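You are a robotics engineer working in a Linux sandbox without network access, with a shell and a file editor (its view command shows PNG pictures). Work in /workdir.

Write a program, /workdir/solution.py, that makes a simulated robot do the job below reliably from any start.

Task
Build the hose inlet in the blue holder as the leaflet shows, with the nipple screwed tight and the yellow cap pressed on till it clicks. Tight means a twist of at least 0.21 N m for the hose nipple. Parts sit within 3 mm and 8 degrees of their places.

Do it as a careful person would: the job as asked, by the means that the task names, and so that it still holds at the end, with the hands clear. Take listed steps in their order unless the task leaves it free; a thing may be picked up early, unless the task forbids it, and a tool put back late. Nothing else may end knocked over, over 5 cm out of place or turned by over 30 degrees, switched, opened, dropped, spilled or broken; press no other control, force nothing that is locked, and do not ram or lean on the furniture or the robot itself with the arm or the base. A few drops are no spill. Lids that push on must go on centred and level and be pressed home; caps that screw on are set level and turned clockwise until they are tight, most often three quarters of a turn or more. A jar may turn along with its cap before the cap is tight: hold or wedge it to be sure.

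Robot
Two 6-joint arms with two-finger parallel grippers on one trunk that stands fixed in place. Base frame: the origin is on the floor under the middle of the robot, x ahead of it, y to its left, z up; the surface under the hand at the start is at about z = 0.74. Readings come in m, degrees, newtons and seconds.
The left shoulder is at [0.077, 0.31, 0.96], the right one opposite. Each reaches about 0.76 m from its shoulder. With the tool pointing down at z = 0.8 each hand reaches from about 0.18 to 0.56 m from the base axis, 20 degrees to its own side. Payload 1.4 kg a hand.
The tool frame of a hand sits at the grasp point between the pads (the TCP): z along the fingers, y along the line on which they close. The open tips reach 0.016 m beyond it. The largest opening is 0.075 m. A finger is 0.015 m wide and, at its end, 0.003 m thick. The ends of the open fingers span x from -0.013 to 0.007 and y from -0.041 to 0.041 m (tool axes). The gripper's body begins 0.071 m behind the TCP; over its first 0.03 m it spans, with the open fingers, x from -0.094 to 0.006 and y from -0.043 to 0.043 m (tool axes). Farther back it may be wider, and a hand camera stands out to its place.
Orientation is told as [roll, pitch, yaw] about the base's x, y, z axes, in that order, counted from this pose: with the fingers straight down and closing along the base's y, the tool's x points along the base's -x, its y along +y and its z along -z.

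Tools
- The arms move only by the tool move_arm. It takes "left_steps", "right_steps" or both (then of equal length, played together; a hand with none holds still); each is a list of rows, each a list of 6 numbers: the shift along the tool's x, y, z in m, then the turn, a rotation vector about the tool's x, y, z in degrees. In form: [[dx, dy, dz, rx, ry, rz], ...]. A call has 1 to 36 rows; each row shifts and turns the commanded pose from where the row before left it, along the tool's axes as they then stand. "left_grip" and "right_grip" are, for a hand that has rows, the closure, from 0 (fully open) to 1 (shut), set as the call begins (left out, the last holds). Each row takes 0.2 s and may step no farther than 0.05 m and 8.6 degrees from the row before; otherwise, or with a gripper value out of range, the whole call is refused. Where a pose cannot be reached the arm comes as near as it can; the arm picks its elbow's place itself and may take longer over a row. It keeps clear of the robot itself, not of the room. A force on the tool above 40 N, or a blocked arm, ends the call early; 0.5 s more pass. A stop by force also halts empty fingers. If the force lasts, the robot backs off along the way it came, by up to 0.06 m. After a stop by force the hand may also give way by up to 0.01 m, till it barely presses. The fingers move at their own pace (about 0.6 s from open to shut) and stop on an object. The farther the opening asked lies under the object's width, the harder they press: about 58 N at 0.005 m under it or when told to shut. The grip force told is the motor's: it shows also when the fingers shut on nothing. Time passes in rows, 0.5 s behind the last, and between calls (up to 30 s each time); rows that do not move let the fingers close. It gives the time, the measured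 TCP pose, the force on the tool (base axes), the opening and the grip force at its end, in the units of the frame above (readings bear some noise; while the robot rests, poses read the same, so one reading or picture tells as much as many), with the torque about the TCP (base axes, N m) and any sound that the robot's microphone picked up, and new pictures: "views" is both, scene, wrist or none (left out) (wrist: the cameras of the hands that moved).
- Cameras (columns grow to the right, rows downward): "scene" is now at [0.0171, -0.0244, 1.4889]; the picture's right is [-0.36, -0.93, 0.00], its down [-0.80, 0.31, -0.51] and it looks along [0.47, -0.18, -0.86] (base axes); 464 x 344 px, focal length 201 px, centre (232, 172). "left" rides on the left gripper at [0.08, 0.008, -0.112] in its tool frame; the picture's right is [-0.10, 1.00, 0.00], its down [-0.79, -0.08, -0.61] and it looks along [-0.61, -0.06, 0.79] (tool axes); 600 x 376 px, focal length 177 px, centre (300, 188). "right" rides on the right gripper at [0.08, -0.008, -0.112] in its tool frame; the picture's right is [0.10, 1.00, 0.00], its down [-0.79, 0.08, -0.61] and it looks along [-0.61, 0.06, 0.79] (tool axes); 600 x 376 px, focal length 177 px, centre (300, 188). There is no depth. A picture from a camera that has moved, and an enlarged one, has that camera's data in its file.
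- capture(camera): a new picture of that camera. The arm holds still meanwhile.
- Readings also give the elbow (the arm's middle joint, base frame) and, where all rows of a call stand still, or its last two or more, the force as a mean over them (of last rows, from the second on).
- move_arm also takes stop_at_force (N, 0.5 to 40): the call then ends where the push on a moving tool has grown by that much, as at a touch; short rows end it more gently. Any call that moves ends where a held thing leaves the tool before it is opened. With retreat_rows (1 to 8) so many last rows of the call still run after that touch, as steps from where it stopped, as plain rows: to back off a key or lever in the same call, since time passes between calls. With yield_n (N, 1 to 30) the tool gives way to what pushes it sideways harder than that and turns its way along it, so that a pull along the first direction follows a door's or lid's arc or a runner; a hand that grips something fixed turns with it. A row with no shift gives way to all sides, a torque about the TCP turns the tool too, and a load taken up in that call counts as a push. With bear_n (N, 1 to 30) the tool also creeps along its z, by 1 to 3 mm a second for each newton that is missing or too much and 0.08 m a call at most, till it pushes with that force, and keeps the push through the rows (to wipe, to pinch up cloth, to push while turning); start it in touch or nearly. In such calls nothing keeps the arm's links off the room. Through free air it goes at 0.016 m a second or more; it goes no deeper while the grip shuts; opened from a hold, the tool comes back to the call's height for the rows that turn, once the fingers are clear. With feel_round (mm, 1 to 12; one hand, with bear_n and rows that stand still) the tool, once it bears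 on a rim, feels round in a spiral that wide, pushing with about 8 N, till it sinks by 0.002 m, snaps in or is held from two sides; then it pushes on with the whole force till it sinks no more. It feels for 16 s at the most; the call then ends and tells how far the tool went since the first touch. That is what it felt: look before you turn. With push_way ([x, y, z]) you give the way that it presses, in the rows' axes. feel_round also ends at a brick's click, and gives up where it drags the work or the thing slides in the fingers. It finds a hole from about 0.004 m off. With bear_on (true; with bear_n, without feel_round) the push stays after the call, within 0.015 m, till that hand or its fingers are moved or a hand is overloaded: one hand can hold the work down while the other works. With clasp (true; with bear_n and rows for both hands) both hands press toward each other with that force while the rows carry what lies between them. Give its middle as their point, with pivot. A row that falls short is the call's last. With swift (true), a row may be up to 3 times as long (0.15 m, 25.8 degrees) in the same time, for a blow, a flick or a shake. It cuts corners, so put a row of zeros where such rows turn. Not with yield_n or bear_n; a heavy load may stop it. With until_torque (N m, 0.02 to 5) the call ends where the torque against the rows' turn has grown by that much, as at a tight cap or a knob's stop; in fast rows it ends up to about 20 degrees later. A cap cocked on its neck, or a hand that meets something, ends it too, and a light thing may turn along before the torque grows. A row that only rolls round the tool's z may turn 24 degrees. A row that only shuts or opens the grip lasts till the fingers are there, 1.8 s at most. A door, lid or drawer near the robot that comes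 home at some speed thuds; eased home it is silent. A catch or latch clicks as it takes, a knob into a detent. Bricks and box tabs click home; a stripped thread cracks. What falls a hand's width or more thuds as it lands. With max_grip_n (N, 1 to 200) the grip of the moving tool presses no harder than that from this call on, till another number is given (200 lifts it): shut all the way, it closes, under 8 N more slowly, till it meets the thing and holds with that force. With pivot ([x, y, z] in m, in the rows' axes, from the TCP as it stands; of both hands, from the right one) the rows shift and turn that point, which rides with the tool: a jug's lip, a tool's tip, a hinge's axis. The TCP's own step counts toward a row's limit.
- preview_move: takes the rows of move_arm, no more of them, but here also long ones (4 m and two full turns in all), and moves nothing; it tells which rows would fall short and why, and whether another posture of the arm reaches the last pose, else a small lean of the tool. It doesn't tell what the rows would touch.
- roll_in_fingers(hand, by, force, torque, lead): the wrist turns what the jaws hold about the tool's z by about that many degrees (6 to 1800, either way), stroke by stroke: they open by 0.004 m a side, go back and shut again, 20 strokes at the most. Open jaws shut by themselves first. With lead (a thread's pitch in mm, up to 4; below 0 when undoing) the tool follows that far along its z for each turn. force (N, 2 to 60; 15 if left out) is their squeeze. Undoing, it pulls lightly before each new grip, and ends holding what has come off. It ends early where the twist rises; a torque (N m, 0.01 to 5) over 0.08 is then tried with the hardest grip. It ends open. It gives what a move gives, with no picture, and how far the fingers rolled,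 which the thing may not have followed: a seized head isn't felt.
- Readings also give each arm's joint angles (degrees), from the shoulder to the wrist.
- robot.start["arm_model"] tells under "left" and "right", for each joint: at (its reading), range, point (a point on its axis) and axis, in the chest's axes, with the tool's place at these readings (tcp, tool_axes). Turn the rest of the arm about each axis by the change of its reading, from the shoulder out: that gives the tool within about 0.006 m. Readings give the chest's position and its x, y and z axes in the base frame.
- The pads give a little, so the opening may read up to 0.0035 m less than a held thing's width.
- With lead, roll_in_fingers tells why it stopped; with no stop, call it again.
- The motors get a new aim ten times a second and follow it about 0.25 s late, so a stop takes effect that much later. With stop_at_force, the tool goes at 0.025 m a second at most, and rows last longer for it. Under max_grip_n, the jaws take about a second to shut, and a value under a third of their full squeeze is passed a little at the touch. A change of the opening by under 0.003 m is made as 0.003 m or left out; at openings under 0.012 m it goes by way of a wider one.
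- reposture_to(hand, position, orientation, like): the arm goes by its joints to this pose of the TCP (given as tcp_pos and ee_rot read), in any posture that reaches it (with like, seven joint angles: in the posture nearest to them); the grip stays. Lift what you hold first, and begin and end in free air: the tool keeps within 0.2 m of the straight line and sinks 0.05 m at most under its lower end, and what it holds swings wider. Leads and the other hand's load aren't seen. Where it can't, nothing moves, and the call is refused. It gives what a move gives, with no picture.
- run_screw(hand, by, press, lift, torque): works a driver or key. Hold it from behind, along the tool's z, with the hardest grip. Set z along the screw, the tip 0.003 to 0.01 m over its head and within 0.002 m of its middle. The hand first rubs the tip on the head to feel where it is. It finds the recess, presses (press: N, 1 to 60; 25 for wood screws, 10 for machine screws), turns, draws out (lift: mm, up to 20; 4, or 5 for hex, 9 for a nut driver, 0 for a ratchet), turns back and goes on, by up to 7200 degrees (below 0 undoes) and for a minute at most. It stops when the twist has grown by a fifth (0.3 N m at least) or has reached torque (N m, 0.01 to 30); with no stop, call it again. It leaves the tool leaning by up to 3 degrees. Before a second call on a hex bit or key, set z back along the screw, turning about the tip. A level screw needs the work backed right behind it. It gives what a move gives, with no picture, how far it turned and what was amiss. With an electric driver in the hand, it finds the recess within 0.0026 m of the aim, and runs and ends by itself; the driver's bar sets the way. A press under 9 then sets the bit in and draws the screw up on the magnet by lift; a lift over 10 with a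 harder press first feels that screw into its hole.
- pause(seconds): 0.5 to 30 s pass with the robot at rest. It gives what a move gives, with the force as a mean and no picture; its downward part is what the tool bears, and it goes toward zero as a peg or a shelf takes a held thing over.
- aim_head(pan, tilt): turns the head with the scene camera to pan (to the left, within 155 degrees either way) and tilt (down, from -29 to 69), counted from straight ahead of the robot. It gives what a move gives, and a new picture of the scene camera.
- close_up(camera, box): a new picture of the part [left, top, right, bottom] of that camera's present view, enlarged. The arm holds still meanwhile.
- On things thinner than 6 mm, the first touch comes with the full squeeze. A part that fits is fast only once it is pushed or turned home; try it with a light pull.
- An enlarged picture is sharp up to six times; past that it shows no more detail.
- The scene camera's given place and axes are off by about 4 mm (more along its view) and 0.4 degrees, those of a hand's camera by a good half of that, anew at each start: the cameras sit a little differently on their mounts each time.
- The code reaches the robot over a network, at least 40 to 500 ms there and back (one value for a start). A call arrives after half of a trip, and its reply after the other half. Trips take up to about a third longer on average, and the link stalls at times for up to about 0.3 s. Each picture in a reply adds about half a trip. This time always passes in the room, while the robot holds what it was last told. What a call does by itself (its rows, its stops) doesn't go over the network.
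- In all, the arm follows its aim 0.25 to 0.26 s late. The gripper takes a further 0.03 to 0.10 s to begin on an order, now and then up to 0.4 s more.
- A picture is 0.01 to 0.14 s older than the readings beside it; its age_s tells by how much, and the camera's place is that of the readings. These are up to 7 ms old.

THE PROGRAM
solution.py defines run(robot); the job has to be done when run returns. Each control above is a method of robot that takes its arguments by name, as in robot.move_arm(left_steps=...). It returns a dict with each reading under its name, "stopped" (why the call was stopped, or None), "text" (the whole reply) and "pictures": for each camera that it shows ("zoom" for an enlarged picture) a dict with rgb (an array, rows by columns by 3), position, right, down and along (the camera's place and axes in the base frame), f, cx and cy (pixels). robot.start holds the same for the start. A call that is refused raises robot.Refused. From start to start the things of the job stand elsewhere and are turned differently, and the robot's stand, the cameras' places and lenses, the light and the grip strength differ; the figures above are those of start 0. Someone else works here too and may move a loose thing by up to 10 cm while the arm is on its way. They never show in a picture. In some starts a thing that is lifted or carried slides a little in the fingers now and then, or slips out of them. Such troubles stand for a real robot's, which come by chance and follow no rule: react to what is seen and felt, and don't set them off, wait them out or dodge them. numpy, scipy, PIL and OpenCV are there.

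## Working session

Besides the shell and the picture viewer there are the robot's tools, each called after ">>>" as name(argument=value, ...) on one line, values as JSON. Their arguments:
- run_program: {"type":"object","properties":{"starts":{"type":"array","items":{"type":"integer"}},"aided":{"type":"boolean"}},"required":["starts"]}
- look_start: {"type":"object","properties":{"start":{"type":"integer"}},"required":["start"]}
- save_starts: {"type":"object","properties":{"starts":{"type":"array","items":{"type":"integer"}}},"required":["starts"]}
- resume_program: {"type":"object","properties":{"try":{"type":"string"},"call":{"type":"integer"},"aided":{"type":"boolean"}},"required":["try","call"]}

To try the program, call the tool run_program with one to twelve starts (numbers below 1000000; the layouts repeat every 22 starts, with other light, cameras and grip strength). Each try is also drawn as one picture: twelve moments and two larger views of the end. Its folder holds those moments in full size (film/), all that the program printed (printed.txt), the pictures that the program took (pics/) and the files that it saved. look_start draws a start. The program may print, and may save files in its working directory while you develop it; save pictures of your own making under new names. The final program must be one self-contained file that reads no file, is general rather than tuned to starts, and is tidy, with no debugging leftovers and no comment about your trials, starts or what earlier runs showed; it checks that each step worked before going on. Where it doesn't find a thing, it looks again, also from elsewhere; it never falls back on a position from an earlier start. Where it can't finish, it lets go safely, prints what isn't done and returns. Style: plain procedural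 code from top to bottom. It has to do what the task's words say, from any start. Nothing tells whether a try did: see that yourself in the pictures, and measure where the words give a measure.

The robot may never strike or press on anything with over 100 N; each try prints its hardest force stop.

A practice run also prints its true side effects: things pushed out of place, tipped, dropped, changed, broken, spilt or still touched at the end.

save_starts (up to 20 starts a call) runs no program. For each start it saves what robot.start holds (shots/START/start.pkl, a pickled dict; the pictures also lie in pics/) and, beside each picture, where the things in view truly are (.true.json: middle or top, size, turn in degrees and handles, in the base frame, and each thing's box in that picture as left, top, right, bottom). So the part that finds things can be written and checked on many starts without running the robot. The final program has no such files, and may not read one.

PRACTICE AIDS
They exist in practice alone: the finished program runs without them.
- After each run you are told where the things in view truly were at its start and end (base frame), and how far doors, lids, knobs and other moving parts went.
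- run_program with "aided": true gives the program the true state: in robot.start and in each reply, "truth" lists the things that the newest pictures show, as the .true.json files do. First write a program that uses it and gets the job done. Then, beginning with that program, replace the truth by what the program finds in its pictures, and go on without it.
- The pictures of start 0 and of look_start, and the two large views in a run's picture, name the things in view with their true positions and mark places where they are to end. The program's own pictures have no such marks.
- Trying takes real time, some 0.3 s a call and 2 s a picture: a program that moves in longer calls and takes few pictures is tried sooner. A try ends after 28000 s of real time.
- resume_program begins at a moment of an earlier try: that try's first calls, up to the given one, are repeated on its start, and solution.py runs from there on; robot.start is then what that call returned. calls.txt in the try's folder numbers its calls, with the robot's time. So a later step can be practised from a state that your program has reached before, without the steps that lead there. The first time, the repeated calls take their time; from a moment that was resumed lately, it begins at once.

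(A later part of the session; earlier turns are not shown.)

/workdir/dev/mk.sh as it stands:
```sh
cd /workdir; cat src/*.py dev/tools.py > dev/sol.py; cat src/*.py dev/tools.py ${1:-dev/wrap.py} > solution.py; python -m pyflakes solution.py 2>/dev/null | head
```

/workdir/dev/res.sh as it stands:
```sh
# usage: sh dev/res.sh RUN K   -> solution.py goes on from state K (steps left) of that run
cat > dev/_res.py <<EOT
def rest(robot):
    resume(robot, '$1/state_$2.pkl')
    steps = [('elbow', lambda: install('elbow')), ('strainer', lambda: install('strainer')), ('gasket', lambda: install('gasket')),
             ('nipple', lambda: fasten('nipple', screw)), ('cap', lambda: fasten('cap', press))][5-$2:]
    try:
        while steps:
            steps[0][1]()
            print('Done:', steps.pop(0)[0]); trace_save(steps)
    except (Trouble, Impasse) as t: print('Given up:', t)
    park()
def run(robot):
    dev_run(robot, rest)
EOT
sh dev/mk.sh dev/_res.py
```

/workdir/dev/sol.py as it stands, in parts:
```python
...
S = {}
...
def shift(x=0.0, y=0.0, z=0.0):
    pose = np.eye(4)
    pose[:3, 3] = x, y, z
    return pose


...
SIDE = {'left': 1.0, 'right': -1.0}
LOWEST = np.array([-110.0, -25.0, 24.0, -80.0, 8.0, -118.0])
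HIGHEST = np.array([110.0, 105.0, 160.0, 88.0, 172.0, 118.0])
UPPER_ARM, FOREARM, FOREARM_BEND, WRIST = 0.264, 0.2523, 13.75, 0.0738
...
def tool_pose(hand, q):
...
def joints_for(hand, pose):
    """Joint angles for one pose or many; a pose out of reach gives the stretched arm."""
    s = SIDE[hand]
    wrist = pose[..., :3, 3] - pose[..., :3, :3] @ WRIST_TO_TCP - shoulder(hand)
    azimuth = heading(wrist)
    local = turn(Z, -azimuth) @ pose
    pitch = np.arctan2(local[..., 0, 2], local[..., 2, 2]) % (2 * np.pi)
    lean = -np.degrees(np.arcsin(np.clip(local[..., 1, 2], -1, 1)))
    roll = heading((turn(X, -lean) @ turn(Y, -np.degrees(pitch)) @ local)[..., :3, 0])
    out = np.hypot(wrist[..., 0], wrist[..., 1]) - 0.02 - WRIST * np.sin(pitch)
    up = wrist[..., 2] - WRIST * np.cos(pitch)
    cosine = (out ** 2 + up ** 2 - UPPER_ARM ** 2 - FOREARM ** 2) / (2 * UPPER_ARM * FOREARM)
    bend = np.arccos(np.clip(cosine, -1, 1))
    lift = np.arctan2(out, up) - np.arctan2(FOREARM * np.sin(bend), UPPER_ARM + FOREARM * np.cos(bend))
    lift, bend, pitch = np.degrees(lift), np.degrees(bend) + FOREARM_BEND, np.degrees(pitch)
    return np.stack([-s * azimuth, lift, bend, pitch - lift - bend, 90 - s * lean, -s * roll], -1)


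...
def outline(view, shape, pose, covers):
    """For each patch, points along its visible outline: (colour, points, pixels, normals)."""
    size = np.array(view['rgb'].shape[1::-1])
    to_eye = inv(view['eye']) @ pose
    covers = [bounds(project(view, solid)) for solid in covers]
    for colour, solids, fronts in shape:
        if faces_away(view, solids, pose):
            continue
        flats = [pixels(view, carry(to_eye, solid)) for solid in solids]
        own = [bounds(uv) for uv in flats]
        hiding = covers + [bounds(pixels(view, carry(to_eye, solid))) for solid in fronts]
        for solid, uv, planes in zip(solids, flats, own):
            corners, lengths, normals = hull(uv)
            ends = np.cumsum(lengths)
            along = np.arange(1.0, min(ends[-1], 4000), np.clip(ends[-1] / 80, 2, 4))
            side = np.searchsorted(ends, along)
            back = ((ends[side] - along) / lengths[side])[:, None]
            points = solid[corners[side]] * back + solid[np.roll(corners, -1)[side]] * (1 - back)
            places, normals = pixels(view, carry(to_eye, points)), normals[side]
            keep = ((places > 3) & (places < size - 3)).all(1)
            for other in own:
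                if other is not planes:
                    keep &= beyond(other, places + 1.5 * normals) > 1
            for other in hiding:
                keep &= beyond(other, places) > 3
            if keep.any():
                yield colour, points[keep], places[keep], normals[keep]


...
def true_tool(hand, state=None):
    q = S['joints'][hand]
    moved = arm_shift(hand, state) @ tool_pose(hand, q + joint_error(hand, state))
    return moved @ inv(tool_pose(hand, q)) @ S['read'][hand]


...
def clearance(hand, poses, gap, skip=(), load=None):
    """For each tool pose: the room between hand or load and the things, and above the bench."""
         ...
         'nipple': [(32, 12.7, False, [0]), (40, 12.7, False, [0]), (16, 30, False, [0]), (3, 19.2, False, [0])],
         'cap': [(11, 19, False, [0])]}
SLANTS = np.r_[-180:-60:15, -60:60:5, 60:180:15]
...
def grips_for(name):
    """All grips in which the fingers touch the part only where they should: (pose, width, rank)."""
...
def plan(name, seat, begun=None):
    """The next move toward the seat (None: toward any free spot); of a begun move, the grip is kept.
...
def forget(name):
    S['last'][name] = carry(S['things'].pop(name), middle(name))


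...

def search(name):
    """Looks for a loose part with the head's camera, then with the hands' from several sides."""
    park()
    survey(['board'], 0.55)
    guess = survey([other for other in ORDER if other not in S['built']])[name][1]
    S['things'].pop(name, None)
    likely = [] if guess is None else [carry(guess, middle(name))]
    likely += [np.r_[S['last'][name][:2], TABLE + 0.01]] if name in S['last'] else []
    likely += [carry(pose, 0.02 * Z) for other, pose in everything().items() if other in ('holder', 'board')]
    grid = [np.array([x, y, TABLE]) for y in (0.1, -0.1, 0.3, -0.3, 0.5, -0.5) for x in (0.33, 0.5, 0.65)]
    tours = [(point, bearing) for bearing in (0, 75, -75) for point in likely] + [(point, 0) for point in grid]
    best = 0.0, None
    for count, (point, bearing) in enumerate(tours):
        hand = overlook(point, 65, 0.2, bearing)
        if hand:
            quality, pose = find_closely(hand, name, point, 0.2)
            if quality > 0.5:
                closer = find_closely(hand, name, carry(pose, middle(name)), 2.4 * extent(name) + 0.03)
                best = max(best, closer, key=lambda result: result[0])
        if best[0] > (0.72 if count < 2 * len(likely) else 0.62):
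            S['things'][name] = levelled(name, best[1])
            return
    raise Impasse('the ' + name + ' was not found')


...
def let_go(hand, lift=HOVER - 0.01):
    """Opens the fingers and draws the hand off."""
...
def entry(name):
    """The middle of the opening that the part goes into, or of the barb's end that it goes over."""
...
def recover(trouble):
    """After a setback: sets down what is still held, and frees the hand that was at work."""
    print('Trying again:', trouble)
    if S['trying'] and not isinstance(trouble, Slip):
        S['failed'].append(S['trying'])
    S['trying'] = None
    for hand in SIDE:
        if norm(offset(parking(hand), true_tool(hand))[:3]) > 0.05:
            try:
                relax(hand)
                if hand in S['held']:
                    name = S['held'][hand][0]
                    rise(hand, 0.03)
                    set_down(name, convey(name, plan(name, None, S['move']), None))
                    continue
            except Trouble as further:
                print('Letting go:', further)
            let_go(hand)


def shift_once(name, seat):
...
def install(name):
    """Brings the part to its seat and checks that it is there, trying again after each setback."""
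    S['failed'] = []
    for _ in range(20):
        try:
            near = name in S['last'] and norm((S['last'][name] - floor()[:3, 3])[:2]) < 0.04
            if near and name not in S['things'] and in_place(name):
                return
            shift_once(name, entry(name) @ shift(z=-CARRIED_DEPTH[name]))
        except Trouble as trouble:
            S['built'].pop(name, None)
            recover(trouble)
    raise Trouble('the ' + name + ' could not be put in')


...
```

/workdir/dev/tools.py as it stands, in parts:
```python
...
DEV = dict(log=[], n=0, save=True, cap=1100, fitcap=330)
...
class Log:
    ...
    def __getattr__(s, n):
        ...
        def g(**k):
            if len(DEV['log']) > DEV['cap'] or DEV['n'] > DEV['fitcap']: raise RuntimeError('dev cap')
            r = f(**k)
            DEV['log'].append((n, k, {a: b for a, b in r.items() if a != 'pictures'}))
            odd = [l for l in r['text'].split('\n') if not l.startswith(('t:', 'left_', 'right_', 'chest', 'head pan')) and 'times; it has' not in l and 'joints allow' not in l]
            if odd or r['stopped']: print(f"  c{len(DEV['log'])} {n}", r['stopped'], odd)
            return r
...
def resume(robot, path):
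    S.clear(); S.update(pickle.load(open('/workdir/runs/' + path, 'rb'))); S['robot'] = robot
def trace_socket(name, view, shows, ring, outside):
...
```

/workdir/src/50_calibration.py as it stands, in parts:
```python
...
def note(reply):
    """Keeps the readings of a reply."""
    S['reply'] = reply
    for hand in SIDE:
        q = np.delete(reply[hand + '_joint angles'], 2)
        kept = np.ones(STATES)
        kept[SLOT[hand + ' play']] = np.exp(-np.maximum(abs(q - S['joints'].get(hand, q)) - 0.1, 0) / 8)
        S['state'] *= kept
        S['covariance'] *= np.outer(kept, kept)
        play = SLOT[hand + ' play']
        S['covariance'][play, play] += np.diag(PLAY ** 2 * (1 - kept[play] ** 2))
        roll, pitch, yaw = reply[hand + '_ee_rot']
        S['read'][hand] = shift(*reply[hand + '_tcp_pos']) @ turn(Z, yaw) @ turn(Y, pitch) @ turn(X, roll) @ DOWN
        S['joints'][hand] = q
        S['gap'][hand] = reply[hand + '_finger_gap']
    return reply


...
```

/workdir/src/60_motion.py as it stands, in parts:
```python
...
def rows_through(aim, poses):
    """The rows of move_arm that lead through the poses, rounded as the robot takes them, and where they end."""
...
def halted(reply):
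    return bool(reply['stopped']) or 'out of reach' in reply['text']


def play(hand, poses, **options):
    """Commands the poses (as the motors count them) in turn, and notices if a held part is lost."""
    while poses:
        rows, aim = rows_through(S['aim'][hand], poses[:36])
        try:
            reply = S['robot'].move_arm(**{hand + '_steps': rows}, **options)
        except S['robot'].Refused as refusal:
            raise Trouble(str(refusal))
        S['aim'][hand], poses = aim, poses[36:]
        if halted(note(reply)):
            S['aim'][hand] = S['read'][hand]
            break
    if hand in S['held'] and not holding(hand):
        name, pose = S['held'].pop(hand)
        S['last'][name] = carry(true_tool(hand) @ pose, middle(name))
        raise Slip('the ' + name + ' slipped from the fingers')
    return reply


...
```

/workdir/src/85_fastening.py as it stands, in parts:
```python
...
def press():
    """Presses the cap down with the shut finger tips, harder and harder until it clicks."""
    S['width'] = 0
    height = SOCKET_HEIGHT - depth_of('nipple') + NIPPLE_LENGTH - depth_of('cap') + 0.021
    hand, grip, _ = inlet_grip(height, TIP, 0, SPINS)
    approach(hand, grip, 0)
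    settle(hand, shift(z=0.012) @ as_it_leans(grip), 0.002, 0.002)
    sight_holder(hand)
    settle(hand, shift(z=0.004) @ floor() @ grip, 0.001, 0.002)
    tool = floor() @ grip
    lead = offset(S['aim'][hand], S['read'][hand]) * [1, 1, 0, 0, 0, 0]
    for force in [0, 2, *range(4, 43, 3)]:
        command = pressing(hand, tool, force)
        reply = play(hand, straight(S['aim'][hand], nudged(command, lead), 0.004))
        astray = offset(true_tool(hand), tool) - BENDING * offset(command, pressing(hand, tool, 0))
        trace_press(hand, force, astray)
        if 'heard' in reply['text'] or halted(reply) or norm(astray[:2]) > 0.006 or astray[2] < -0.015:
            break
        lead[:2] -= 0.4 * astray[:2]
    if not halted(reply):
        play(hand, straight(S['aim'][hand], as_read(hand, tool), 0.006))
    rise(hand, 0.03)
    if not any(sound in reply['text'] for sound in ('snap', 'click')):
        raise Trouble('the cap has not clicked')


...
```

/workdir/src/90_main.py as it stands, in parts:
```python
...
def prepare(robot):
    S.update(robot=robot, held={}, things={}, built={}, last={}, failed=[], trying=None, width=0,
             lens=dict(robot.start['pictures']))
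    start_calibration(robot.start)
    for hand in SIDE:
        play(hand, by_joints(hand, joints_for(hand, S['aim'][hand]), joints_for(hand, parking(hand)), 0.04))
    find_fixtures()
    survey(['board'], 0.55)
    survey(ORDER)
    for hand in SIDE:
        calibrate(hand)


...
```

```bash
cd /workdir; cat > dev/ed.py <<'EOF'
def sub(path, old, new):
    path='/workdir/'+path
    s=open(path).read(); assert s.count(old)==1, (path, old, s.count(old)); open(path,'w').write(s.replace(old,new))
def redef(path, name, new):
    """replace a whole top-level function"""
    import re
    path='/workdir/'+path
    s=open(path).read(); a=s.index('def '+name+'('); m=re.search(r'\n\n\n(?=\S)', s[a:]); b=a+m.start() if m else len(s.rstrip('\n'))
    open(path,'w').write(s[:a]+new.strip('\n')+s[b:])
EOF
python - <<'EOF'
import sys; sys.path.insert(0,'dev')
from ed import *
sub('src/20_kinematics.py','[-110.0, -25.0, 24.0,','[-110.0, -25.0, 32.0,')
sub('src/20_kinematics.py','a pose out of reach gives the stretched arm.','out of reach, the arm stays short of full stretch, where it sways.')
sub('src/20_kinematics.py','bend = np.arccos(np.clip(cosine, -1, 1))','bend = np.maximum(np.arccos(np.clip(cosine, -1, 1)), np.radians(LOWEST[2] - FOREARM_BEND))')
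sub('src/60_motion.py',"rows_through(S['aim'][hand], poses[:36])","rows_through(S['aim'][hand], tool_pose(hand, joints_for(hand, np.array(poses[:36]))))")
sub('src/70_planning.py',"'cap': [(11, 19, False, [0])]}","'cap': [(14, 19, False, [0])]}")
sub('src/80_assembly.py','''                    continue
            except Trouble as further:
                print('Letting go:', further)
            let_go(hand)
''','''            except Trouble as further:
                print('Letting go:', further)
            if hand in S['held'] or np.min(clearance(hand, true_tool(hand)[None], S['gap'][hand])) < 0.012:
                let_go(hand)
''')
sub('src/80_assembly.py','''        search(name)
    S['move'] = plan(name, seat)
''','''        search(name)
    try:
        S['move'] = plan(name, seat)
    except Trouble:
        forget(name)
        raise
''')
sub('src/80_assembly.py','''    for _ in range(20):
        try:
            near''','''    for _ in range(16):
        try:
            near''')
sub('dev/tools.py',"'chest', 'head pan')","'chest', 'head pan', 'stops so far')")
sub('dev/tools.py',"if odd or r['stopped']: print(f\"  c{len(DEV['log'])} {n}\", r['stopped'], odd)","if odd or r['stopped']: print(f\"  c{len(DEV['log'])} {n} !!\", (r['stopped'] or '')[:90], [o[:120] for o in odd if not o.startswith('stopped')])")
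EOF
sh dev/mk.sh; cat > /tmp/p.py <<'EOF'
import sys, pickle; sys.path.insert(0,'dev')
from sol import *
S.update(pickle.load(open('runs/033_start2/state_1.pkl','rb')))
print([round(np.degrees(np.arctan2(-g[0][2,0],-g[0][2,2]))) for g in grips_for('cap')])
for x in (0.598,0.608,0.63,0.65):
    S['things']['cap'][0,3]=x
    try: plan('cap',entry('cap')@shift(z=-0.015))
    except Trouble as t: print(x,t)
EOF
python /tmp/p.py; sh dev/res.sh 033_start2 1
```

```text
[-150, -135, -120, -105, -90, -75, -60, -55, -50, -45, -40, -35, -30, -25, -20, -15, -10, -5, 0, 5, 10, 15, 20, 25, 30, 35, 40, 45, 50, 55, 60, 75, 90, 105, 120, 135, 150, 165]
  plan cap cost 3.6 st 1/5 rank 0 slant 35 from [ 0.592 -0.023  0.761] tilt 35 to [ 0.444 -0.003  0.852] tilt 35
  plan cap cost 4.1 st 1/5 rank 0 slant 35 from [ 0.602 -0.023  0.761] tilt 35 to [ 0.444 -0.003  0.852] tilt 35
  plan cap cost 5.2 st 1/5 rank 0 slant 40 from [ 0.623 -0.024  0.76 ] tilt 40 to [ 0.445 -0.005  0.851] tilt 40
  plan cap cost 6.4 st 1/5 rank 0 slant 45 from [ 0.643 -0.024  0.759] tilt 45 to [ 0.446 -0.007  0.85 ] tilt 45
```

>>> resume_program(try="033_start2", call=555)

```text
start 2: the program ran to its end; ended at 827 s after 131 calls; force stops 0; side effects: none; picture: runs/034_start2/film.png
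truly, at the start (base frame, m): inlet elbow middle [0.512, -0.115, 0.761], turned 78.0 degrees; mesh strainer middle [0.571, -0.092, 0.747], turned 23.0 degrees; fibre gasket middle [0.354, 0.09, 0.761], turned -91.0 degrees; hose nipple middle [0.574, 0.178, 0.753], turned 48.0 degrees; dust cap middle [0.6, -0.017, 0.75], turned -152.0 degrees; inlet parts board middle [0.354, 0.09, 0.751], turned -91.0 degrees
truly, at the end (base frame, m): inlet elbow middle [0.45, -0.012, 0.781], turned -92.0 degrees; mesh strainer middle [0.45, 0.0, 0.783], turned 26.0 degrees; fibre gasket middle [0.45, 0.0, 0.792], turned -20.0 degrees; hose nipple middle [0.45, 0.0, 0.819], turned -53.0 degrees; dust cap middle [0.45, 0.0, 0.838], turned -151.0 degrees
 [-0.2  1.8  0.5  0.2 -0.1  0. ]
  [18] c75 inlet right q=0.90 [ 0.2 -0.2 -0.   0.  -0.  -0.3]
  [19] c76 fitted cap right q=1.00 [ 0.4 -0.4 69.4  0.4  0.2 -0.2]
c76 NOTE cap seated leans False
c76 NOTE inlet_grip right tilt 15.0 sweep 0
  [20] c79 holder right q=0.94 [ 1.6 -1.1  0.1 -0.1 -0.1 -0.1]
  [21] c80 inlet right q=0.84 [ 0.3 -0.3  0.  -0.   0.  -1.7]
  [22] c83 holder right q=0.94 [ 0.1  0.1  0.  -0.1  0.1 -0.1]
    pr 0 F [2.5, 2.2, 1.5] astray [ 1.4 -0.3  2.3  0.1 -0.2  0.3]
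    pr 2 F [-0.2, -0.4, 3.0] astray [-0.7 -1.1 -0.6 -0.1  0.2  0.4]
    pr 4 F [-1.0, -0.1, 2.8] astray [-0.1 -1.6 -0.1 -0.   0.2  0.1]
    pr 7 F [-2.6, -1.6, 6.1] astray [-0.7 -1.8  0.1 -0.3  0.4  0.1]
    pr 10 F [-1.4, -0.3, 8.5] astray [-1.1 -1.3 -0.5 -0.5  0.6  0.1]
    pr 13 F [0.4, -0.1, 12.8] astray [-0.5 -1.1  0.4 -0.4  0.5  0.1]
    pr 16 F [-1.5, -1.4, 14.2] astray [-0.4 -0.2  0.7 -0.5  0.5  0.2]
    pr 19 F [0.6, 0.3, 18.2] astray [-0.   0.1  1.5 -0.6  0.5  0.2]
    pr 22 F [-0.9, -0.9, 20.1] astray [ 0.6 -0.1  2.2 -0.8  0.4  0.1]
    pr 25 F [-0.8, -1.4, 23.4] astray [ 0.8  0.   2.5 -0.5  0.2  0.2]
    pr 28 F [0.1, 0.7, 26.0] astray [-0.2 -0.2  1.8 -0.9  0.3  0.3]
    pr 31 F [-1.6, -0.4, 27.7] astray [ 0.2 -0.9  0.1 -0.7  0.4  0.4]
    pr 34 F [-0.3, -0.5, 29.6] astray [-0.1 -0.3 -1.4 -0.9  0.4  0.4]
  c98 move_arm !! stopped in row 1 (right hand): the arm was blocked (hand on something outside); the comman []
    pr 37 F [1.7, 1.9, 4.3] astray [ 4.3  3.1 10.9  0.3 -0.9  0.3]
Trying again: the cap has not clicked
  [23] c108 holder right q=0.97 [-0.4 -0.5 -0.3 -0.1  0.3  0.1]
  [24] c109 inlet right q=0.94 [ 0.4 -0.4 -0.   0.   0.  -1.6]
  [25] c110 fitted cap right q=1.00 [ 0.5 -0.6 67.5  0.6  0.5  0.2]
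c110 NOTE cap seated leans False
c110 NOTE inlet_grip right tilt 15.0 sweep 0
  [26] c113 holder right q=0.93 [ 0.3  1.1  0.3 -0.  -0.1  0.1]
  [27] c114 inlet right q=0.94 [ 0.3 -0.5 -0.   0.   0.1 -1.2]
  [28] c117 holder right q=0.93 [ 0.   0.3 -0.1 -0.   0.  -0. ]
    pr 0 F [-4.2, -3.5, 1.5] astray [ 0.5 -0.8 -1.8 -0.4  0.6 -0.1]
    pr 2 F [2.0, 1.6, 5.4] astray [-0.1  1.1 -0.8 -0.5  0.8  0.1]
  c122 move_arm !!  ['heard: snap']
    pr 4 F [0.7, 0.7, 7.4] astray [ 0.9  0.8  0.2 -0.4  0.4  0.1]
  [29] c128 holder right q=0.98 [ 0.  -1.8 -0.5 -0.2  0.3 -0.1]
  [30] c129 inlet right q=0.93 [-0.  -0.3 -0.   0.   0.  -1.6]
  [31] c130 fitted cap right q=1.00 [ 0.4 -0.4 68.   0.4  0.3  1.3]
c130 NOTE cap seated leans False
Done: cap
STATE 0 call 130
cpu 9.1
```

```bash
cd /workdir; cat > dev/pr.sh <<'EOF'
cut -c1-${2:-170} /workdir/runs/$1/printed.txt | grep -v "holder \(left\|right\) q=\(0.[89]\|1\)"
EOF
sh dev/pr.sh 034_start2
```

```text
  plan cap cost 3.6 st 1/5 rank 0 slant 35 from [ 0.592 -0.023  0.761] tilt 35 to [ 0.444 -0.003  0.852] tilt 35
  [1] c3 cap right q=1.00 [ 2.8  2.3  1.2  0.  -0.2 -1.8]
  [2] c6 cap right q=1.00 [ 0.1 -0.7 -0.3 -0.1 -0.   0.4]
  c17 at grip: off [ 0.1 -0.5  0.6  0.   0.4  0.1] lead [ 3.1 -1.6  1.1  0.3 -0.5 -0.3] F [0.9, -0.1, -0.3] M [0.0, 0.02, 0.0] gap 0.0322 grip 0.1
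  c18 gripped: off [0.7 0.1 3.3 0.1 0.1 0.2] lead [ 2.5 -2.2 -1.6  0.2 -0.3 -0.4] F [-1.7, -0.7, -0.7] M [-0.01, -0.01, -0.02] gap 0.0184 grip 10.8
  [3] c22 held cap right q=1.00 [-1.9 -0.2 -0.9 -0.2 -0.3 -0.4]
  [4] c24 held cap right q=1.00 [-0.2  0.2 -0.1  0.1  0.2  0.2]
  [6] c26 held cap right q=1.00 [-0.2 -0.1 -0.   0.   0.  -0.1]
  [7] c27 inlet right q=0.93 [ 0.1 -0.3 -0.  -0.  -0.  -1.9]
  [9] c33 held cap right q=1.00 [-0.  -0.   0.   0.1  0.   0.1]
  [10] c34 inlet right q=0.92 [ 0.1 -0.3 -0.  -0.   0.  -2.1]
  c34 line_up 0.0090: off [-1.2  0.5  1.5 -0.   0.  -0.1] lead [ 3.5 -0.5 -3.1 -0.1 -0.2 -0.1] F [-0.5, -0.2, 0.1] M [-0.01, -0.03, -0.02] gap 0.0184 grip 11.1
  [12] c45 held cap right q=1.00 [-0.3 -0.1 -0.1  0.2 -0.4  0.3]
  [13] c46 inlet right q=0.97 [ 0.   0.  -0.  -0.   0.  -2.4]
  c46 line_up 0.0030: off [-0.3  0.4  1.7 -0.1 -0.1  0.2] lead [ 1.6 -1.3 -1.4  0.1 -0.1 -0.3] F [-3.1, -2.2, -0.7] M [0.04, -0.1, 0.01] gap 0.0184 grip 10.9
  [15] c55 held cap right q=1.00 [0.3 0.1 0.  0.1 0.3 0.2]
  [16] c56 inlet right q=0.96 [ 0.1 -0.2 -0.  -0.   0.  -2.4]
  c56 line_up 0.0030: off [-0.6 -0.5 -1.4 -0.2 -0.1  0.2] lead [ 3.4 -0.1  1.2  0.2 -0.3 -0.2] F [-0.6, 0.3, -0.6] M [0.02, -0.02, -0.02] gap 0.0184 grip 11.4
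  c59 depth 0.001: off [ 1.   0.5  1.6 -0.  -0.3  0.2] lead [ 2.1 -1.8 -2.8 -0.2 -0.2 -0.3] F [-0.3, -0.3, -0.1] M [-0.02, 0.01, -0.03] gap 0.0184 grip 11.0
  c61 depth 0.005: off [-0.2 -0.7 -4.1  0.1 -0.1 -0.1] lead [ 2.  -0.9 -3.5 -0.2 -0.  -0.1] F [0.2, 0.9, 0.2] M [-0.07, 0.01, -0.03] gap 0.0184 grip 11.0
  c62 depth 0.009: off [-0.6  0.5 -8.  -0.   0.  -0. ] lead [ 2.5 -1.5 -3.1 -0.2 -0.1 -0.1] F [-0.9, -0.1, 0.1] M [-0.01, 0.01, 0.02] gap 0.0184 grip 10.6
  c65 depth 0.013: off [ -0.5  -0.3 -12.9  -0.    0.   -0.1] lead [ 3.1 -1.2 -3.7 -0.2 -0.2  0. ] F [-1.1, 0.5, 0.5] M [-0.01, 0.0, 0.01] gap 0.0184 grip 11.3
  c67 depth 0.017: off [ -0.1  -0.1 -16.5  -0.1   0.1  -0.1] lead [ 3.  -1.1 -3.4 -0.1 -0.3  0.1] F [0.0, 0.3, 0.8] M [-0.01, 0.0, 0.0] gap 0.0184 grip 10.4
  [18] c75 inlet right q=0.90 [ 0.2 -0.2 -0.   0.  -0.  -0.3]
  [19] c76 fitted cap right q=1.00 [ 0.4 -0.4 69.4  0.4  0.2 -0.2]
c76 NOTE cap seated leans False
c76 NOTE inlet_grip right tilt 15.0 sweep 0
  [21] c80 inlet right q=0.84 [ 0.3 -0.3  0.  -0.   0.  -1.7]
    pr 0 F [2.5, 2.2, 1.5] astray [ 1.4 -0.3  2.3  0.1 -0.2  0.3]
    pr 2 F [-0.2, -0.4, 3.0] astray [-0.7 -1.1 -0.6 -0.1  0.2  0.4]
    pr 4 F [-1.0, -0.1, 2.8] astray [-0.1 -1.6 -0.1 -0.   0.2  0.1]
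    pr 7 F [-2.6, -1.6, 6.1] astray [-0.7 -1.8  0.1 -0.3  0.4  0.1]
    pr 10 F [-1.4, -0.3, 8.5] astray [-1.1 -1.3 -0.5 -0.5  0.6  0.1]
    pr 13 F [0.4, -0.1, 12.8] astray [-0.5 -1.1  0.4 -0.4  0.5  0.1]
    pr 16 F [-1.5, -1.4, 14.2] astray [-0.4 -0.2  0.7 -0.5  0.5  0.2]
    pr 19 F [0.6, 0.3, 18.2] astray [-0.   0.1  1.5 -0.6  0.5  0.2]
    pr 22 F [-0.9, -0.9, 20.1] astray [ 0.6 -0.1  2.2 -0.8  0.4  0.1]
    pr 25 F [-0.8, -1.4, 23.4] astray [ 0.8  0.   2.5 -0.5  0.2  0.2]
    pr 28 F [0.1, 0.7, 26.0] astray [-0.2 -0.2  1.8 -0.9  0.3  0.3]
    pr 31 F [-1.6, -0.4, 27.7] astray [ 0.2 -0.9  0.1 -0.7  0.4  0.4]
    pr 34 F [-0.3, -0.5, 29.6] astray [-0.1 -0.3 -1.4 -0.9  0.4  0.4]
  c98 move_arm !! stopped in row 1 (right hand): the arm was blocked (hand on something outside); the comman []
    pr 37 F [1.7, 1.9, 4.3] astray [ 4.3  3.1 10.9  0.3 -0.9  0.3]
Trying again: the cap has not clicked
  [24] c109 inlet right q=0.94 [ 0.4 -0.4 -0.   0.   0.  -1.6]
  [25] c110 fitted cap right q=1.00 [ 0.5 -0.6 67.5  0.6  0.5  0.2]
c110 NOTE cap seated leans False
c110 NOTE inlet_grip right tilt 15.0 sweep 0
  [27] c114 inlet right q=0.94 [ 0.3 -0.5 -0.   0.   0.1 -1.2]
    pr 0 F [-4.2, -3.5, 1.5] astray [ 0.5 -0.8 -1.8 -0.4  0.6 -0.1]
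    pr 2 F [2.0, 1.6, 5.4] astray [-0.1  1.1 -0.8 -0.5  0.8  0.1]
  c122 move_arm !!  ['heard: snap']
    pr 4 F [0.7, 0.7, 7.4] astray [ 0.9  0.8  0.2 -0.4  0.4  0.1]
  [30] c129 inlet right q=0.93 [-0.  -0.3 -0.   0.   0.  -1.6]
  [31] c130 fitted cap right q=1.00 [ 0.4 -0.4 68.   0.4  0.3  1.3]
c130 NOTE cap seated leans False
Done: cap
STATE 0 call 130
cpu 9.1
```

```bash
cd /workdir; python - <<'EOF'
import sys; sys.path.insert(0,'dev')
from ed import *
sub('src/85_fastening.py',"for force in [0, 2, *range(4, 43, 3)]:","for force in (0, 3, 6, 10, 14, 18, 22, 25, 28, 30, 32, 33, 34, 34, 34, 35, 36, 38, 40):")
sub('src/85_fastening.py',"if 'heard' in reply['text'] or halted(reply)","if S['clicked'] or halted(reply)")
sub('src/85_fastening.py',"if not any(sound in reply['text'] for sound in ('snap', 'click')):","if not S['clicked']:")
sub('src/50_calibration.py',"""    S['reply'] = reply
""","""    S['reply'] = reply
    heard = ' '.join(line for line in reply['text'].split('\\n') if line.startswith('heard'))
    S['clicked'] = 'cap' in S['built'] and (S['clicked'] or 'snap' in heard or 'click' in heard)
""")
sub('src/90_main.py',"trying=None, width=0,","trying=None, width=0, clicked=False,")
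sub('dev/tools.py',"S['robot'] = robot","S['robot'] = robot; S.setdefault('clicked', False)")
EOF
python - <<'EOF'
import pickle
s=pickle.load(open('/workdir/shots/2/start.pkl','rb')); print(s.keys())
EOF
sh dev/mk.sh
```

```text
dict_keys(['stopped', 'text', 't', 'left_tcp_pos', 'left_ee_rot', 'left_wrist_force', 'left_moment', 'left_finger_gap', 'left_gripper_force', 'left_joint angles', 'left_elbow', 'right_tcp_pos', 'right_ee_rot', 'right_wrist_force', 'right_moment', 'right_finger_gap', 'right_gripper_force', 'right_joint angles', 'right_elbow', 'chest position', 'chest axes', 'head pan, tilt', 'pictures', 'arm_model'])
```

>>> run_program(starts=[0,1,3,4])

```text
start 0: the program ran to its end; ended at 697 s after 535 calls; force stops 0; side effects: none; picture: runs/035_start0/film.png
truly, at the start (base frame, m): inlet elbow middle [0.29, -0.135, 0.761], turned 155.0 degrees; mesh strainer middle [0.514, -0.152, 0.747], turned 26.0 degrees; fibre gasket middle [0.456, 0.179, 0.761], turned -129.0 degrees; hose nipple middle [0.426, -0.035, 0.753], turned 34.0 degrees; dust cap middle [0.523, 0.05, 0.75], turned -175.0 degrees; inlet parts board middle [0.456, 0.179, 0.751], turned -129.0 degrees
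truly, at the end (base frame, m): inlet elbow middle [0.5, -0.063, 0.781], turned -92.0 degrees; mesh strainer middle [0.501, -0.05, 0.783], turned 36.0 degrees; hose nipple middle [0.5, -0.05, 0.819], turned -70.0 degrees; dust cap middle [0.5, -0.05, 0.839], turned -175.0 degrees
 lead [-1.7  0.3 -3.3  0.2  0.4  0. ] F [-0.6, 0.1, -0.4] M [-0.02, -0.02, -0.02] gap 0.019 grip 10.7
  [142] c489 holder left q=0.98 [ 0.3  0.4  0.1 -0.   0.1  0.1]
  [143] c490 held cap left q=1.00 [ 0.   0.  -0.  -0.  -0.   0.1]
  [144] c491 inlet left q=0.89 [-0.6 -0.2 -0.  -0.  -0.1 -2.5]
  c491 line_up 0.0090: off [-0.8 -1.4 -1.   0.2 -0.1 -0.2] lead [-1.2  0.5 -1.5  0.   0.4  0.1] F [2.1, -1.4, 0.7] M [0.01, 0.02, -0.01] gap 0.019 grip 10.4
  [145] c494 holder left q=0.98 [ 0.2  0.4  0.3 -0.1  0.1  0. ]
  [146] c495 held cap left q=1.00 [-0.1  0.  -0.1  0.1 -0.1  0.3]
  [147] c496 inlet left q=0.90 [-0.3 -0.2  0.  -0.  -0.1 -2.5]
  c496 line_up 0.0030: off [ 0.5 -0.2 -0.9 -0.2 -0.1  0. ] lead [-0.7  0.6 -0.4  0.   0.2 -0. ] F [1.9, -1.9, 0.7] M [0.03, 0.02, 0.0] gap 0.019 grip 10.4
  c499 depth 0.001: off [ 0.7  0.3  0.6 -0.2 -0.1  0.1] lead [-0.6 -0.8 -1.4 -0.1  0.1 -0.2] F [-4.7, 3.8, -1.3] M [-0.05, -0.02, 0.03] gap 0.019 grip 10.1
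  c501 depth 0.005: off [-0.6  0.1 -4.2 -0.1 -0.1  0. ] lead [-0.1  0.2 -4.1  0.3  0.4 -0.2] F [-0.3, 0.0, 1.3] M [-0.01, 0.06, -0.01] gap 0.019 grip 10.8
  c503 depth 0.009: off [-0.8  0.4 -9.6  0.1  0.2  0. ] lead [ 1.1 -0.4 -3.1  0.   0.1 -0.2] F [-1.9, 2.1, -0.2] M [-0.02, -0.03, 0.01] gap 0.019 grip 10.8
  c504 depth 0.013: off [ -0.6   0.5 -12.2   0.2   0.3   0. ] lead [ 1.4 -0.8 -2.5 -0.2 -0.1 -0.3] F [-1.3, 0.1, 1.2] M [0.02, 0.02, 0.01] gap 0.019 grip 10.1
  c505 depth 0.017: off [  0.6   0.1 -15.9  -0.1   0.2   0. ] lead [ 0.6 -0.8 -2.1  0.  -0.3 -0.3] F [2.9, -1.6, 3.8] M [0.02, 0.07, 0.02] gap 0.019 grip 10.4
  [148] c512 holder left q=0.99 [ 1.   0.1  0.8  0.4 -0.   0. ]
  [149] c513 inlet left q=0.77 [ 1.  -0.9  0.  -0.  -0.  -1.7]
  [150] c514 fitted cap left q=1.00 [-0.6 -0.4 69.3  0.4 -0.5 -2. ]
c514 NOTE cap seated leans False
c514 NOTE inlet_grip right tilt 20.0 sweep 0
  [151] c519 holder right q=0.97 [ 0.   0.6 -0.1 -0.  -0.   0. ]
  [152] c520 inlet right q=0.89 [ 0.6 -0.6 -0.   0.1  0.  -1.2]
  [153] c522 holder right q=0.97 [ 0.  -0.5 -0.1 -0.1 -0.  -0.1]
    pr 0 F [1.3, 0.3, 0.6] astray [-0.2 -0.   0.7  0.2 -0.1  0.1]
  c526 move_arm !!  ['heard: snap']
    pr 3 F [-0.9, -1.0, 1.7] astray [-0.1 -0.3  0.8 -0.1  0.1  0.2]
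  [154] c532 holder right q=0.97 [-0.2  0.9  0.6  0.  -0.1  0.1]
  [155] c533 inlet right q=0.92 [ 0.6 -0.6 -0.   0.  -0.  -1.8]
  [156] c534 fitted cap right q=1.00 [ 0.2 -0.5 69.2  0.5  0.4 -2.3]
c534 NOTE cap seated leans False
Done: cap pressed on
STATE 0 call 534
cpu 53.6

start 1: the program ran to its end; ended at 1000 s after 577 calls; force stops 0; side effects: none; picture: runs/035_start1/film.png
truly, at the start (base frame, m): inlet elbow middle [0.436, -0.133, 0.761], turned 6.0 degrees; fibre gasket middle [0.453, 0.225, 0.761], turned -93.0 degrees; hose nipple middle [0.592, 0.094, 0.753], turned 118.0 degrees; dust cap middle [0.329, 0.039, 0.75], turned -76.0 degrees; inlet parts board middle [0.453, 0.225, 0.751], turned -93.0 degrees
truly, at the end (base frame, m): inlet elbow middle [0.449, -0.013, 0.781], turned -93.0 degrees; fibre gasket middle [0.451, 0.0, 0.792], turned -130.0 degrees; hose nipple middle [0.45, 0.0, 0.819], turned -53.0 degrees; dust cap middle [0.45, 0.0, 0.838], turned -123.0 degrees
ght q=1.00 [ 0.   0.   0.  -0.1  0.1  0.2]
  [166] c529 inlet right q=0.85 [-0.1 -0.3 -0.   0.  -0.  -2.1]
  c529 line_up 0.0030: off [ 0.5 -1.2  0.2  0.5  0.6 -0.3] lead [ 1.3  1.6  2.   0.  -0.6 -0.1] F [4.0, 4.3, 0.1] M [-0.01, 0.05, -0.02] gap 0.019 grip 9.5
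  [167] c533 holder right q=0.92 [-0.   0.2  0.2 -0.2 -0.1  0.1]
  [168] c534 held cap right q=1.00 [-0.   0.   0.  -0.1 -0.   0.2]
  [169] c535 inlet right q=0.86 [-0.2 -0.2 -0.   0.  -0.  -2.1]
  c535 line_up 0.0030: off [-0.  -0.3  0.2  0.7  0.6 -0.2] lead [ 0.8  1.4  2.   0.3 -0.3 -0.2] F [-0.3, -0.1, -0.8] M [0.02, -0.01, 0.01] gap 0.019 grip 8.8
  c537 depth 0.001: off [ 0.9 -0.4  0.2  0.6  0.2 -0.2] lead [-0.4  1.5  1.3 -0.2 -0.2 -0. ] F [4.3, 3.6, 0.8] M [-0.05, 0.0, 0.01] gap 0.019 grip 8.6
  c540 depth 0.005: off [-0.3  0.4 -4.4  0.2 -0.  -0.1] lead [ 0.1  0.6 -1.5 -0.2 -0.1  0.2] F [0.4, -0.2, 0.2] M [0.0, 0.03, -0.01] gap 0.019 grip 8.7
  c543 depth 0.009: off [-0.3  0.2 -9.  -0.1 -0.   0.1] lead [ 0.8  0.1 -2.  -0.2 -0.2  0. ] F [-3.2, -2.5, -0.3] M [0.0, 0.01, 0.03] gap 0.019 grip 9.0
  c545 depth 0.013: off [ -0.3  -0.3 -13.8  -0.3   0.1   0.1] lead [ 0.9  0.3 -0.3 -0.  -0.3 -0. ] F [1.0, -0.4, 0.3] M [0.02, 0.03, -0.03] gap 0.019 grip 9.7
  c547 depth 0.017: off [ -0.2   0.5 -16.2  -0.1  -0.2   0.1] lead [ 0.5 -0.  -0.4  0.   0.1 -0.1] F [1.4, 0.8, 0.8] M [0.03, 0.04, 0.0] gap 0.019 grip 8.9
  [170] c555 holder right q=0.93 [ 0.4 -0.2  0.3 -0.3 -0.1  0.1]
  [171] c556 inlet right q=0.89 [ 0.1 -0.3 -0.  -0.   0.  -2.1]
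  [172] c557 fitted cap right q=1.00 [ 0.  -0.3 69.3  0.4  0.4 -0.4]
c557 NOTE cap seated leans False
c557 NOTE inlet_grip right tilt 5.0 sweep 0
  [173] c560 holder right q=0.97 [ 1.  -2.1 -0.1  0.1  0.2 -0.1]
  [174] c561 inlet right q=0.96 [-0.3 -0.1  0.  -0.  -0.1 -2.4]
  [175] c563 holder right q=0.98 [0.  0.1 0.2 0.2 0.2 0. ]
    pr 0 F [1.2, 1.0, 0.3] astray [-0.2 -1.  -1.1  0.   0.1 -0.1]
    pr 3 F [0.7, 0.5, 2.8] astray [ 0.  -0.9 -0.7 -0.2  0.2  0.2]
    pr 6 F [-4.8, -3.3, 4.2] astray [-0.4  0.4 -0.5 -0.2  0.3  0.3]
    pr 10 F [1.2, 1.6, 9.5] astray [ 1.2 -0.5  0.8  0.  -0.   0.2]
  c569 move_arm !!  ['heard: snap']
    pr 14 F [1.8, 0.9, 13.8] astray [ 1.3 -0.1  0.5  0.1  0.1  0.2]
  [176] c574 holder right q=0.95 [-0.1 -1.6 -1.  -0.3  0.3  0. ]
  [177] c575 inlet right q=0.95 [ 0.  -0.2 -0.   0.   0.  -2.2]
  [178] c576 fitted cap right q=1.00 [ 0.5 -0.6 68.3  0.6  0.5 -0.6]
c576 NOTE cap seated leans False
Done: cap pressed on
STATE 0 call 576
cpu 74.4

start 3: the program ran to its end; ended at 591 s after 336 calls; force stops 0; side effects: none; picture: runs/035_start3/film.png
truly, at the start (base frame, m): inlet elbow middle [0.666, -0.138, 0.761], turned -6.0 degrees; mesh strainer middle [0.461, -0.112, 0.747], turned -88.0 degrees; fibre gasket middle [0.435, 0.068, 0.761], turned -124.0 degrees; hose nipple middle [0.498, 0.104, 0.756], turned -151.0 degrees; dust cap middle [0.497, -0.227, 0.75], turned -169.0 degrees; inlet parts board middle [0.434, 0.068, 0.751], turned -124.0 degrees
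truly, at the end (base frame, m): inlet elbow middle [0.55, -0.113, 0.781], turned -90.0 degrees; mesh strainer middle [0.55, -0.1, 0.783], turned -73.0 degrees; fibre gasket middle [0.549, -0.1, 0.792], turned -138.0 degrees; hose nipple middle [0.498, 0.104, 0.756], turned -151.0 degrees; dust cap middle [0.497, -0.227, 0.75], turned -169.0 degrees
=0.92 
  [96] c243 sought nipple left q=0.85 
  [97] c244 sought nipple left q=0.90 
Trying again: there is no way to take the nipple
  [98] c247 board scene q=0.89 
  [99] c248 cap scene q=0.98 
  [100] c250 nipple scene q=0.92 
  [101] c252 sought nipple left q=0.90 
  [102] c253 sought nipple left q=0.88 
Trying again: there is no way to take the nipple
  [103] c256 board scene q=0.89 
  [104] c257 cap scene q=0.98 
  [105] c259 nipple scene q=0.92 
  [106] c261 sought nipple left q=0.85 
  [107] c262 sought nipple left q=0.88 
Trying again: there is no way to take the nipple
  [108] c265 board scene q=0.89 
  [109] c266 cap scene q=0.98 
  [110] c268 nipple scene q=0.92 
  [111] c270 sought nipple left q=0.86 
  [112] c271 sought nipple left q=0.88 
Trying again: there is no way to take the nipple
  [113] c274 board scene q=0.89 
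  [114] c275 cap scene q=0.98 
  [115] c277 nipple scene q=0.92 
  [116] c279 sought nipple left q=0.87 
  [117] c280 sought nipple left q=0.89 
Trying again: there is no way to take the nipple
  [118] c283 board scene q=0.89 
  [119] c284 cap scene q=0.98 
  [120] c286 nipple scene q=0.92 
  [121] c288 sought nipple left q=0.91 
  [122] c289 sought nipple left q=0.89 
Trying again: there is no way to take the nipple
  [123] c292 board scene q=0.89 
  [124] c293 cap scene q=0.98 
  [125] c295 nipple scene q=0.92 
  [126] c297 sought nipple left q=0.87 
  [127] c298 sought nipple left q=0.89 
Trying again: there is no way to take the nipple
  [128] c301 board scene q=0.89 
  [129] c302 cap scene q=0.98 
  [130] c304 nipple scene q=0.92 
  [131] c306 sought nipple left q=0.85 
  [132] c307 sought nipple left q=0.88 
Trying again: there is no way to take the nipple
  [133] c310 board scene q=0.89 
  [134] c311 cap scene q=0.98 
  [135] c313 nipple scene q=0.92 
  [136] c315 sought nipple left q=0.87 
  [137] c316 sought nipple left q=0.88 
Trying again: there is no way to take the nipple
  [138] c319 board scene q=0.89 
  [139] c320 cap scene q=0.98 
  [140] c322 nipple scene q=0.92 
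  [141] c324 sought nipple left q=0.86 
  [142] c325 sought nipple left q=0.88 
Trying again: there is no way to take the nipple
  [143] c328 board scene q=0.89 
  [144] c329 cap scene q=0.98 
  [145] c331 nipple scene q=0.92 
  [146] c333 sought nipple left q=0.87 
  [147] c334 sought nipple left q=0.89 
Trying again: there is no way to take the nipple
Given up: the nipple could not be put in
Not done: nipple screwed tight, cap pressed on
cpu 180.5

start 4: the program ran to its end; ended at 870 s after 583 calls; force stops 0; side effects: none; picture: runs/035_start4/film.png
truly, at the start (base frame, m): inlet elbow middle [0.516, -0.06, 0.761], turned -27.0 degrees; mesh strainer middle [0.591, 0.021, 0.747], turned 20.0 degrees; fibre gasket middle [0.531, 0.283, 0.761], turned -62.0 degrees; hose nipple middle [0.587, 0.089, 0.753], turned 131.0 degrees; dust cap middle [0.529, 0.101, 0.75], turned 164.0 degrees; inlet parts board middle [0.531, 0.283, 0.751], turned -62.0 degrees
truly, at the end (base frame, m): inlet elbow middle [0.449, 0.037, 0.781], turned -92.0 degrees; mesh strainer middle [0.45, 0.049, 0.783], turned 29.0 degrees; hose nipple middle [0.45, 0.05, 0.819], turned 68.0 degrees; dust cap middle [0.45, 0.05, 0.838], turned 150.0 degrees
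00 [-0.   0.  -0.1  0.1  0.3  0.3]
  [156] c529 inlet left q=0.87 [-0.  -0.2  0.  -0.  -0.1 -1.4]
  c529 line_up 0.0090: off [-0.6  1.3 -0.8  0.2  0.2 -0.1] lead [ 0.1 -1.4 -0.1 -0.1  0.2 -0.2] F [0.1, -1.1, 0.9] M [0.02, 0.04, 0.0] gap 0.0183 grip 8.2
  [157] c535 holder left q=0.97 [-0.2 -0.2  0.1 -0.1  0.1 -0. ]
  [158] c536 held cap left q=1.00 [-0.1  0.1 -0.  -0.   0.  -0.1]
  [159] c537 inlet left q=0.84 [ 0.1 -0.2  0.  -0.  -0.1 -1.6]
  c537 line_up 0.0030: off [ 0.4  0.1 -0.2  0.1  0.2 -0.1] lead [-0.8 -1.1 -0.9 -0.2  0.3 -0.1] F [-0.9, 0.7, -0.6] M [-0.01, -0.01, -0.02] gap 0.0183 grip 7.9
  c540 depth 0.001: off [-0.8 -0.1 -1.8  0.1  0.1 -0. ] lead [-0.1 -1.7  1.  -0.2 -0.  -0. ] F [-1.2, 0.4, -0.6] M [0.01, -0.05, 0.02] gap 0.0183 grip 8.1
  c543 depth 0.005: off [-0.5 -0.  -4.4  0.1  0.1 -0. ] lead [ 0.5 -1.2 -0.8 -0.2 -0.2  0. ] F [-0.1, 0.9, 0.2] M [-0.01, -0.03, 0.0] gap 0.0183 grip 8.8
  c546 depth 0.009: off [ 0.1 -0.2 -7.7 -0.  -0.  -0. ] lead [ 0.1 -1.1 -3.2 -0.2 -0.1  0. ] F [0.3, 0.7, 0.7] M [0.02, 0.03, -0.02] gap 0.0183 grip 8.1
  c548 depth 0.013: off [ -0.4  -0.1 -12.9  -0.   -0.   -0. ] lead [ 0.3 -0.8 -2.7 -0.1 -0.   0. ] F [0.7, -0.7, -0.2] M [0.04, 0.05, 0.01] gap 0.0183 grip 8.3
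  c551 depth 0.017: off [ -0.3  -0.4 -16.4  -0.   -0.   -0. ] lead [ 0.4 -0.7 -3.3 -0.1  0.   0.1] F [1.0, -0.3, 1.7] M [0.01, 0.0, -0.04] gap 0.0183 grip 8.2
  [160] c558 holder left q=0.97 [ 0.7 -0.2  0.4  0.2  0.   0. ]
  [161] c559 inlet left q=0.90 [-0.  -0.3  0.  -0.  -0.1 -1.6]
  [162] c560 fitted cap left q=1.00 [-0.5 -0.3 69.3  0.4 -0.4  1.9]
c560 NOTE cap seated leans False
c560 NOTE inlet_grip left tilt 10.0 sweep 0
  [163] c563 holder left q=0.97 [-1.   1.1  0.   0.3  0.4 -0.2]
  [164] c564 inlet left q=0.79 [-0.1  0.2 -0.  -0.  -0.1 -2.5]
  [165] c567 holder left q=0.93 [-0.4  0.3  0.1  0.   0.2 -0.1]
    pr 0 F [0.2, -1.0, 0.4] astray [-0.4 -0.7  2.2  0.2  0.3  0.2]
    pr 3 F [-3.5, 2.0, 1.9] astray [-0.3  0.  -0.6  0.1  0.1  0. ]
    pr 6 F [1.3, -1.9, 6.5] astray [ 0.2 -1.3  0.  -0.1 -0.2 -0.2]
    pr 10 F [-1.5, 1.5, 8.5] astray [ 0.2 -0.7 -0.2  0.1 -0.3 -0.1]
  c575 move_arm !!  ['heard: snap']
    pr 14 F [-0.6, -0.2, 12.2] astray [ 1.2 -1.3  0.3 -0.3 -0.3  0.1]
  [166] c580 holder left q=0.97 [-0.8 -0.7  0.6  0.   0.3 -0. ]
  [167] c581 inlet left q=0.91 [ 0.   0.   0.  -0.  -0.1 -2.1]
  [168] c582 fitted cap left q=1.00 [-0.7 -0.6 68.4  0.4 -0.5  3.2]
c582 NOTE cap seated leans False
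Done: cap pressed on
STATE 0 call 582
cpu 69.1
```

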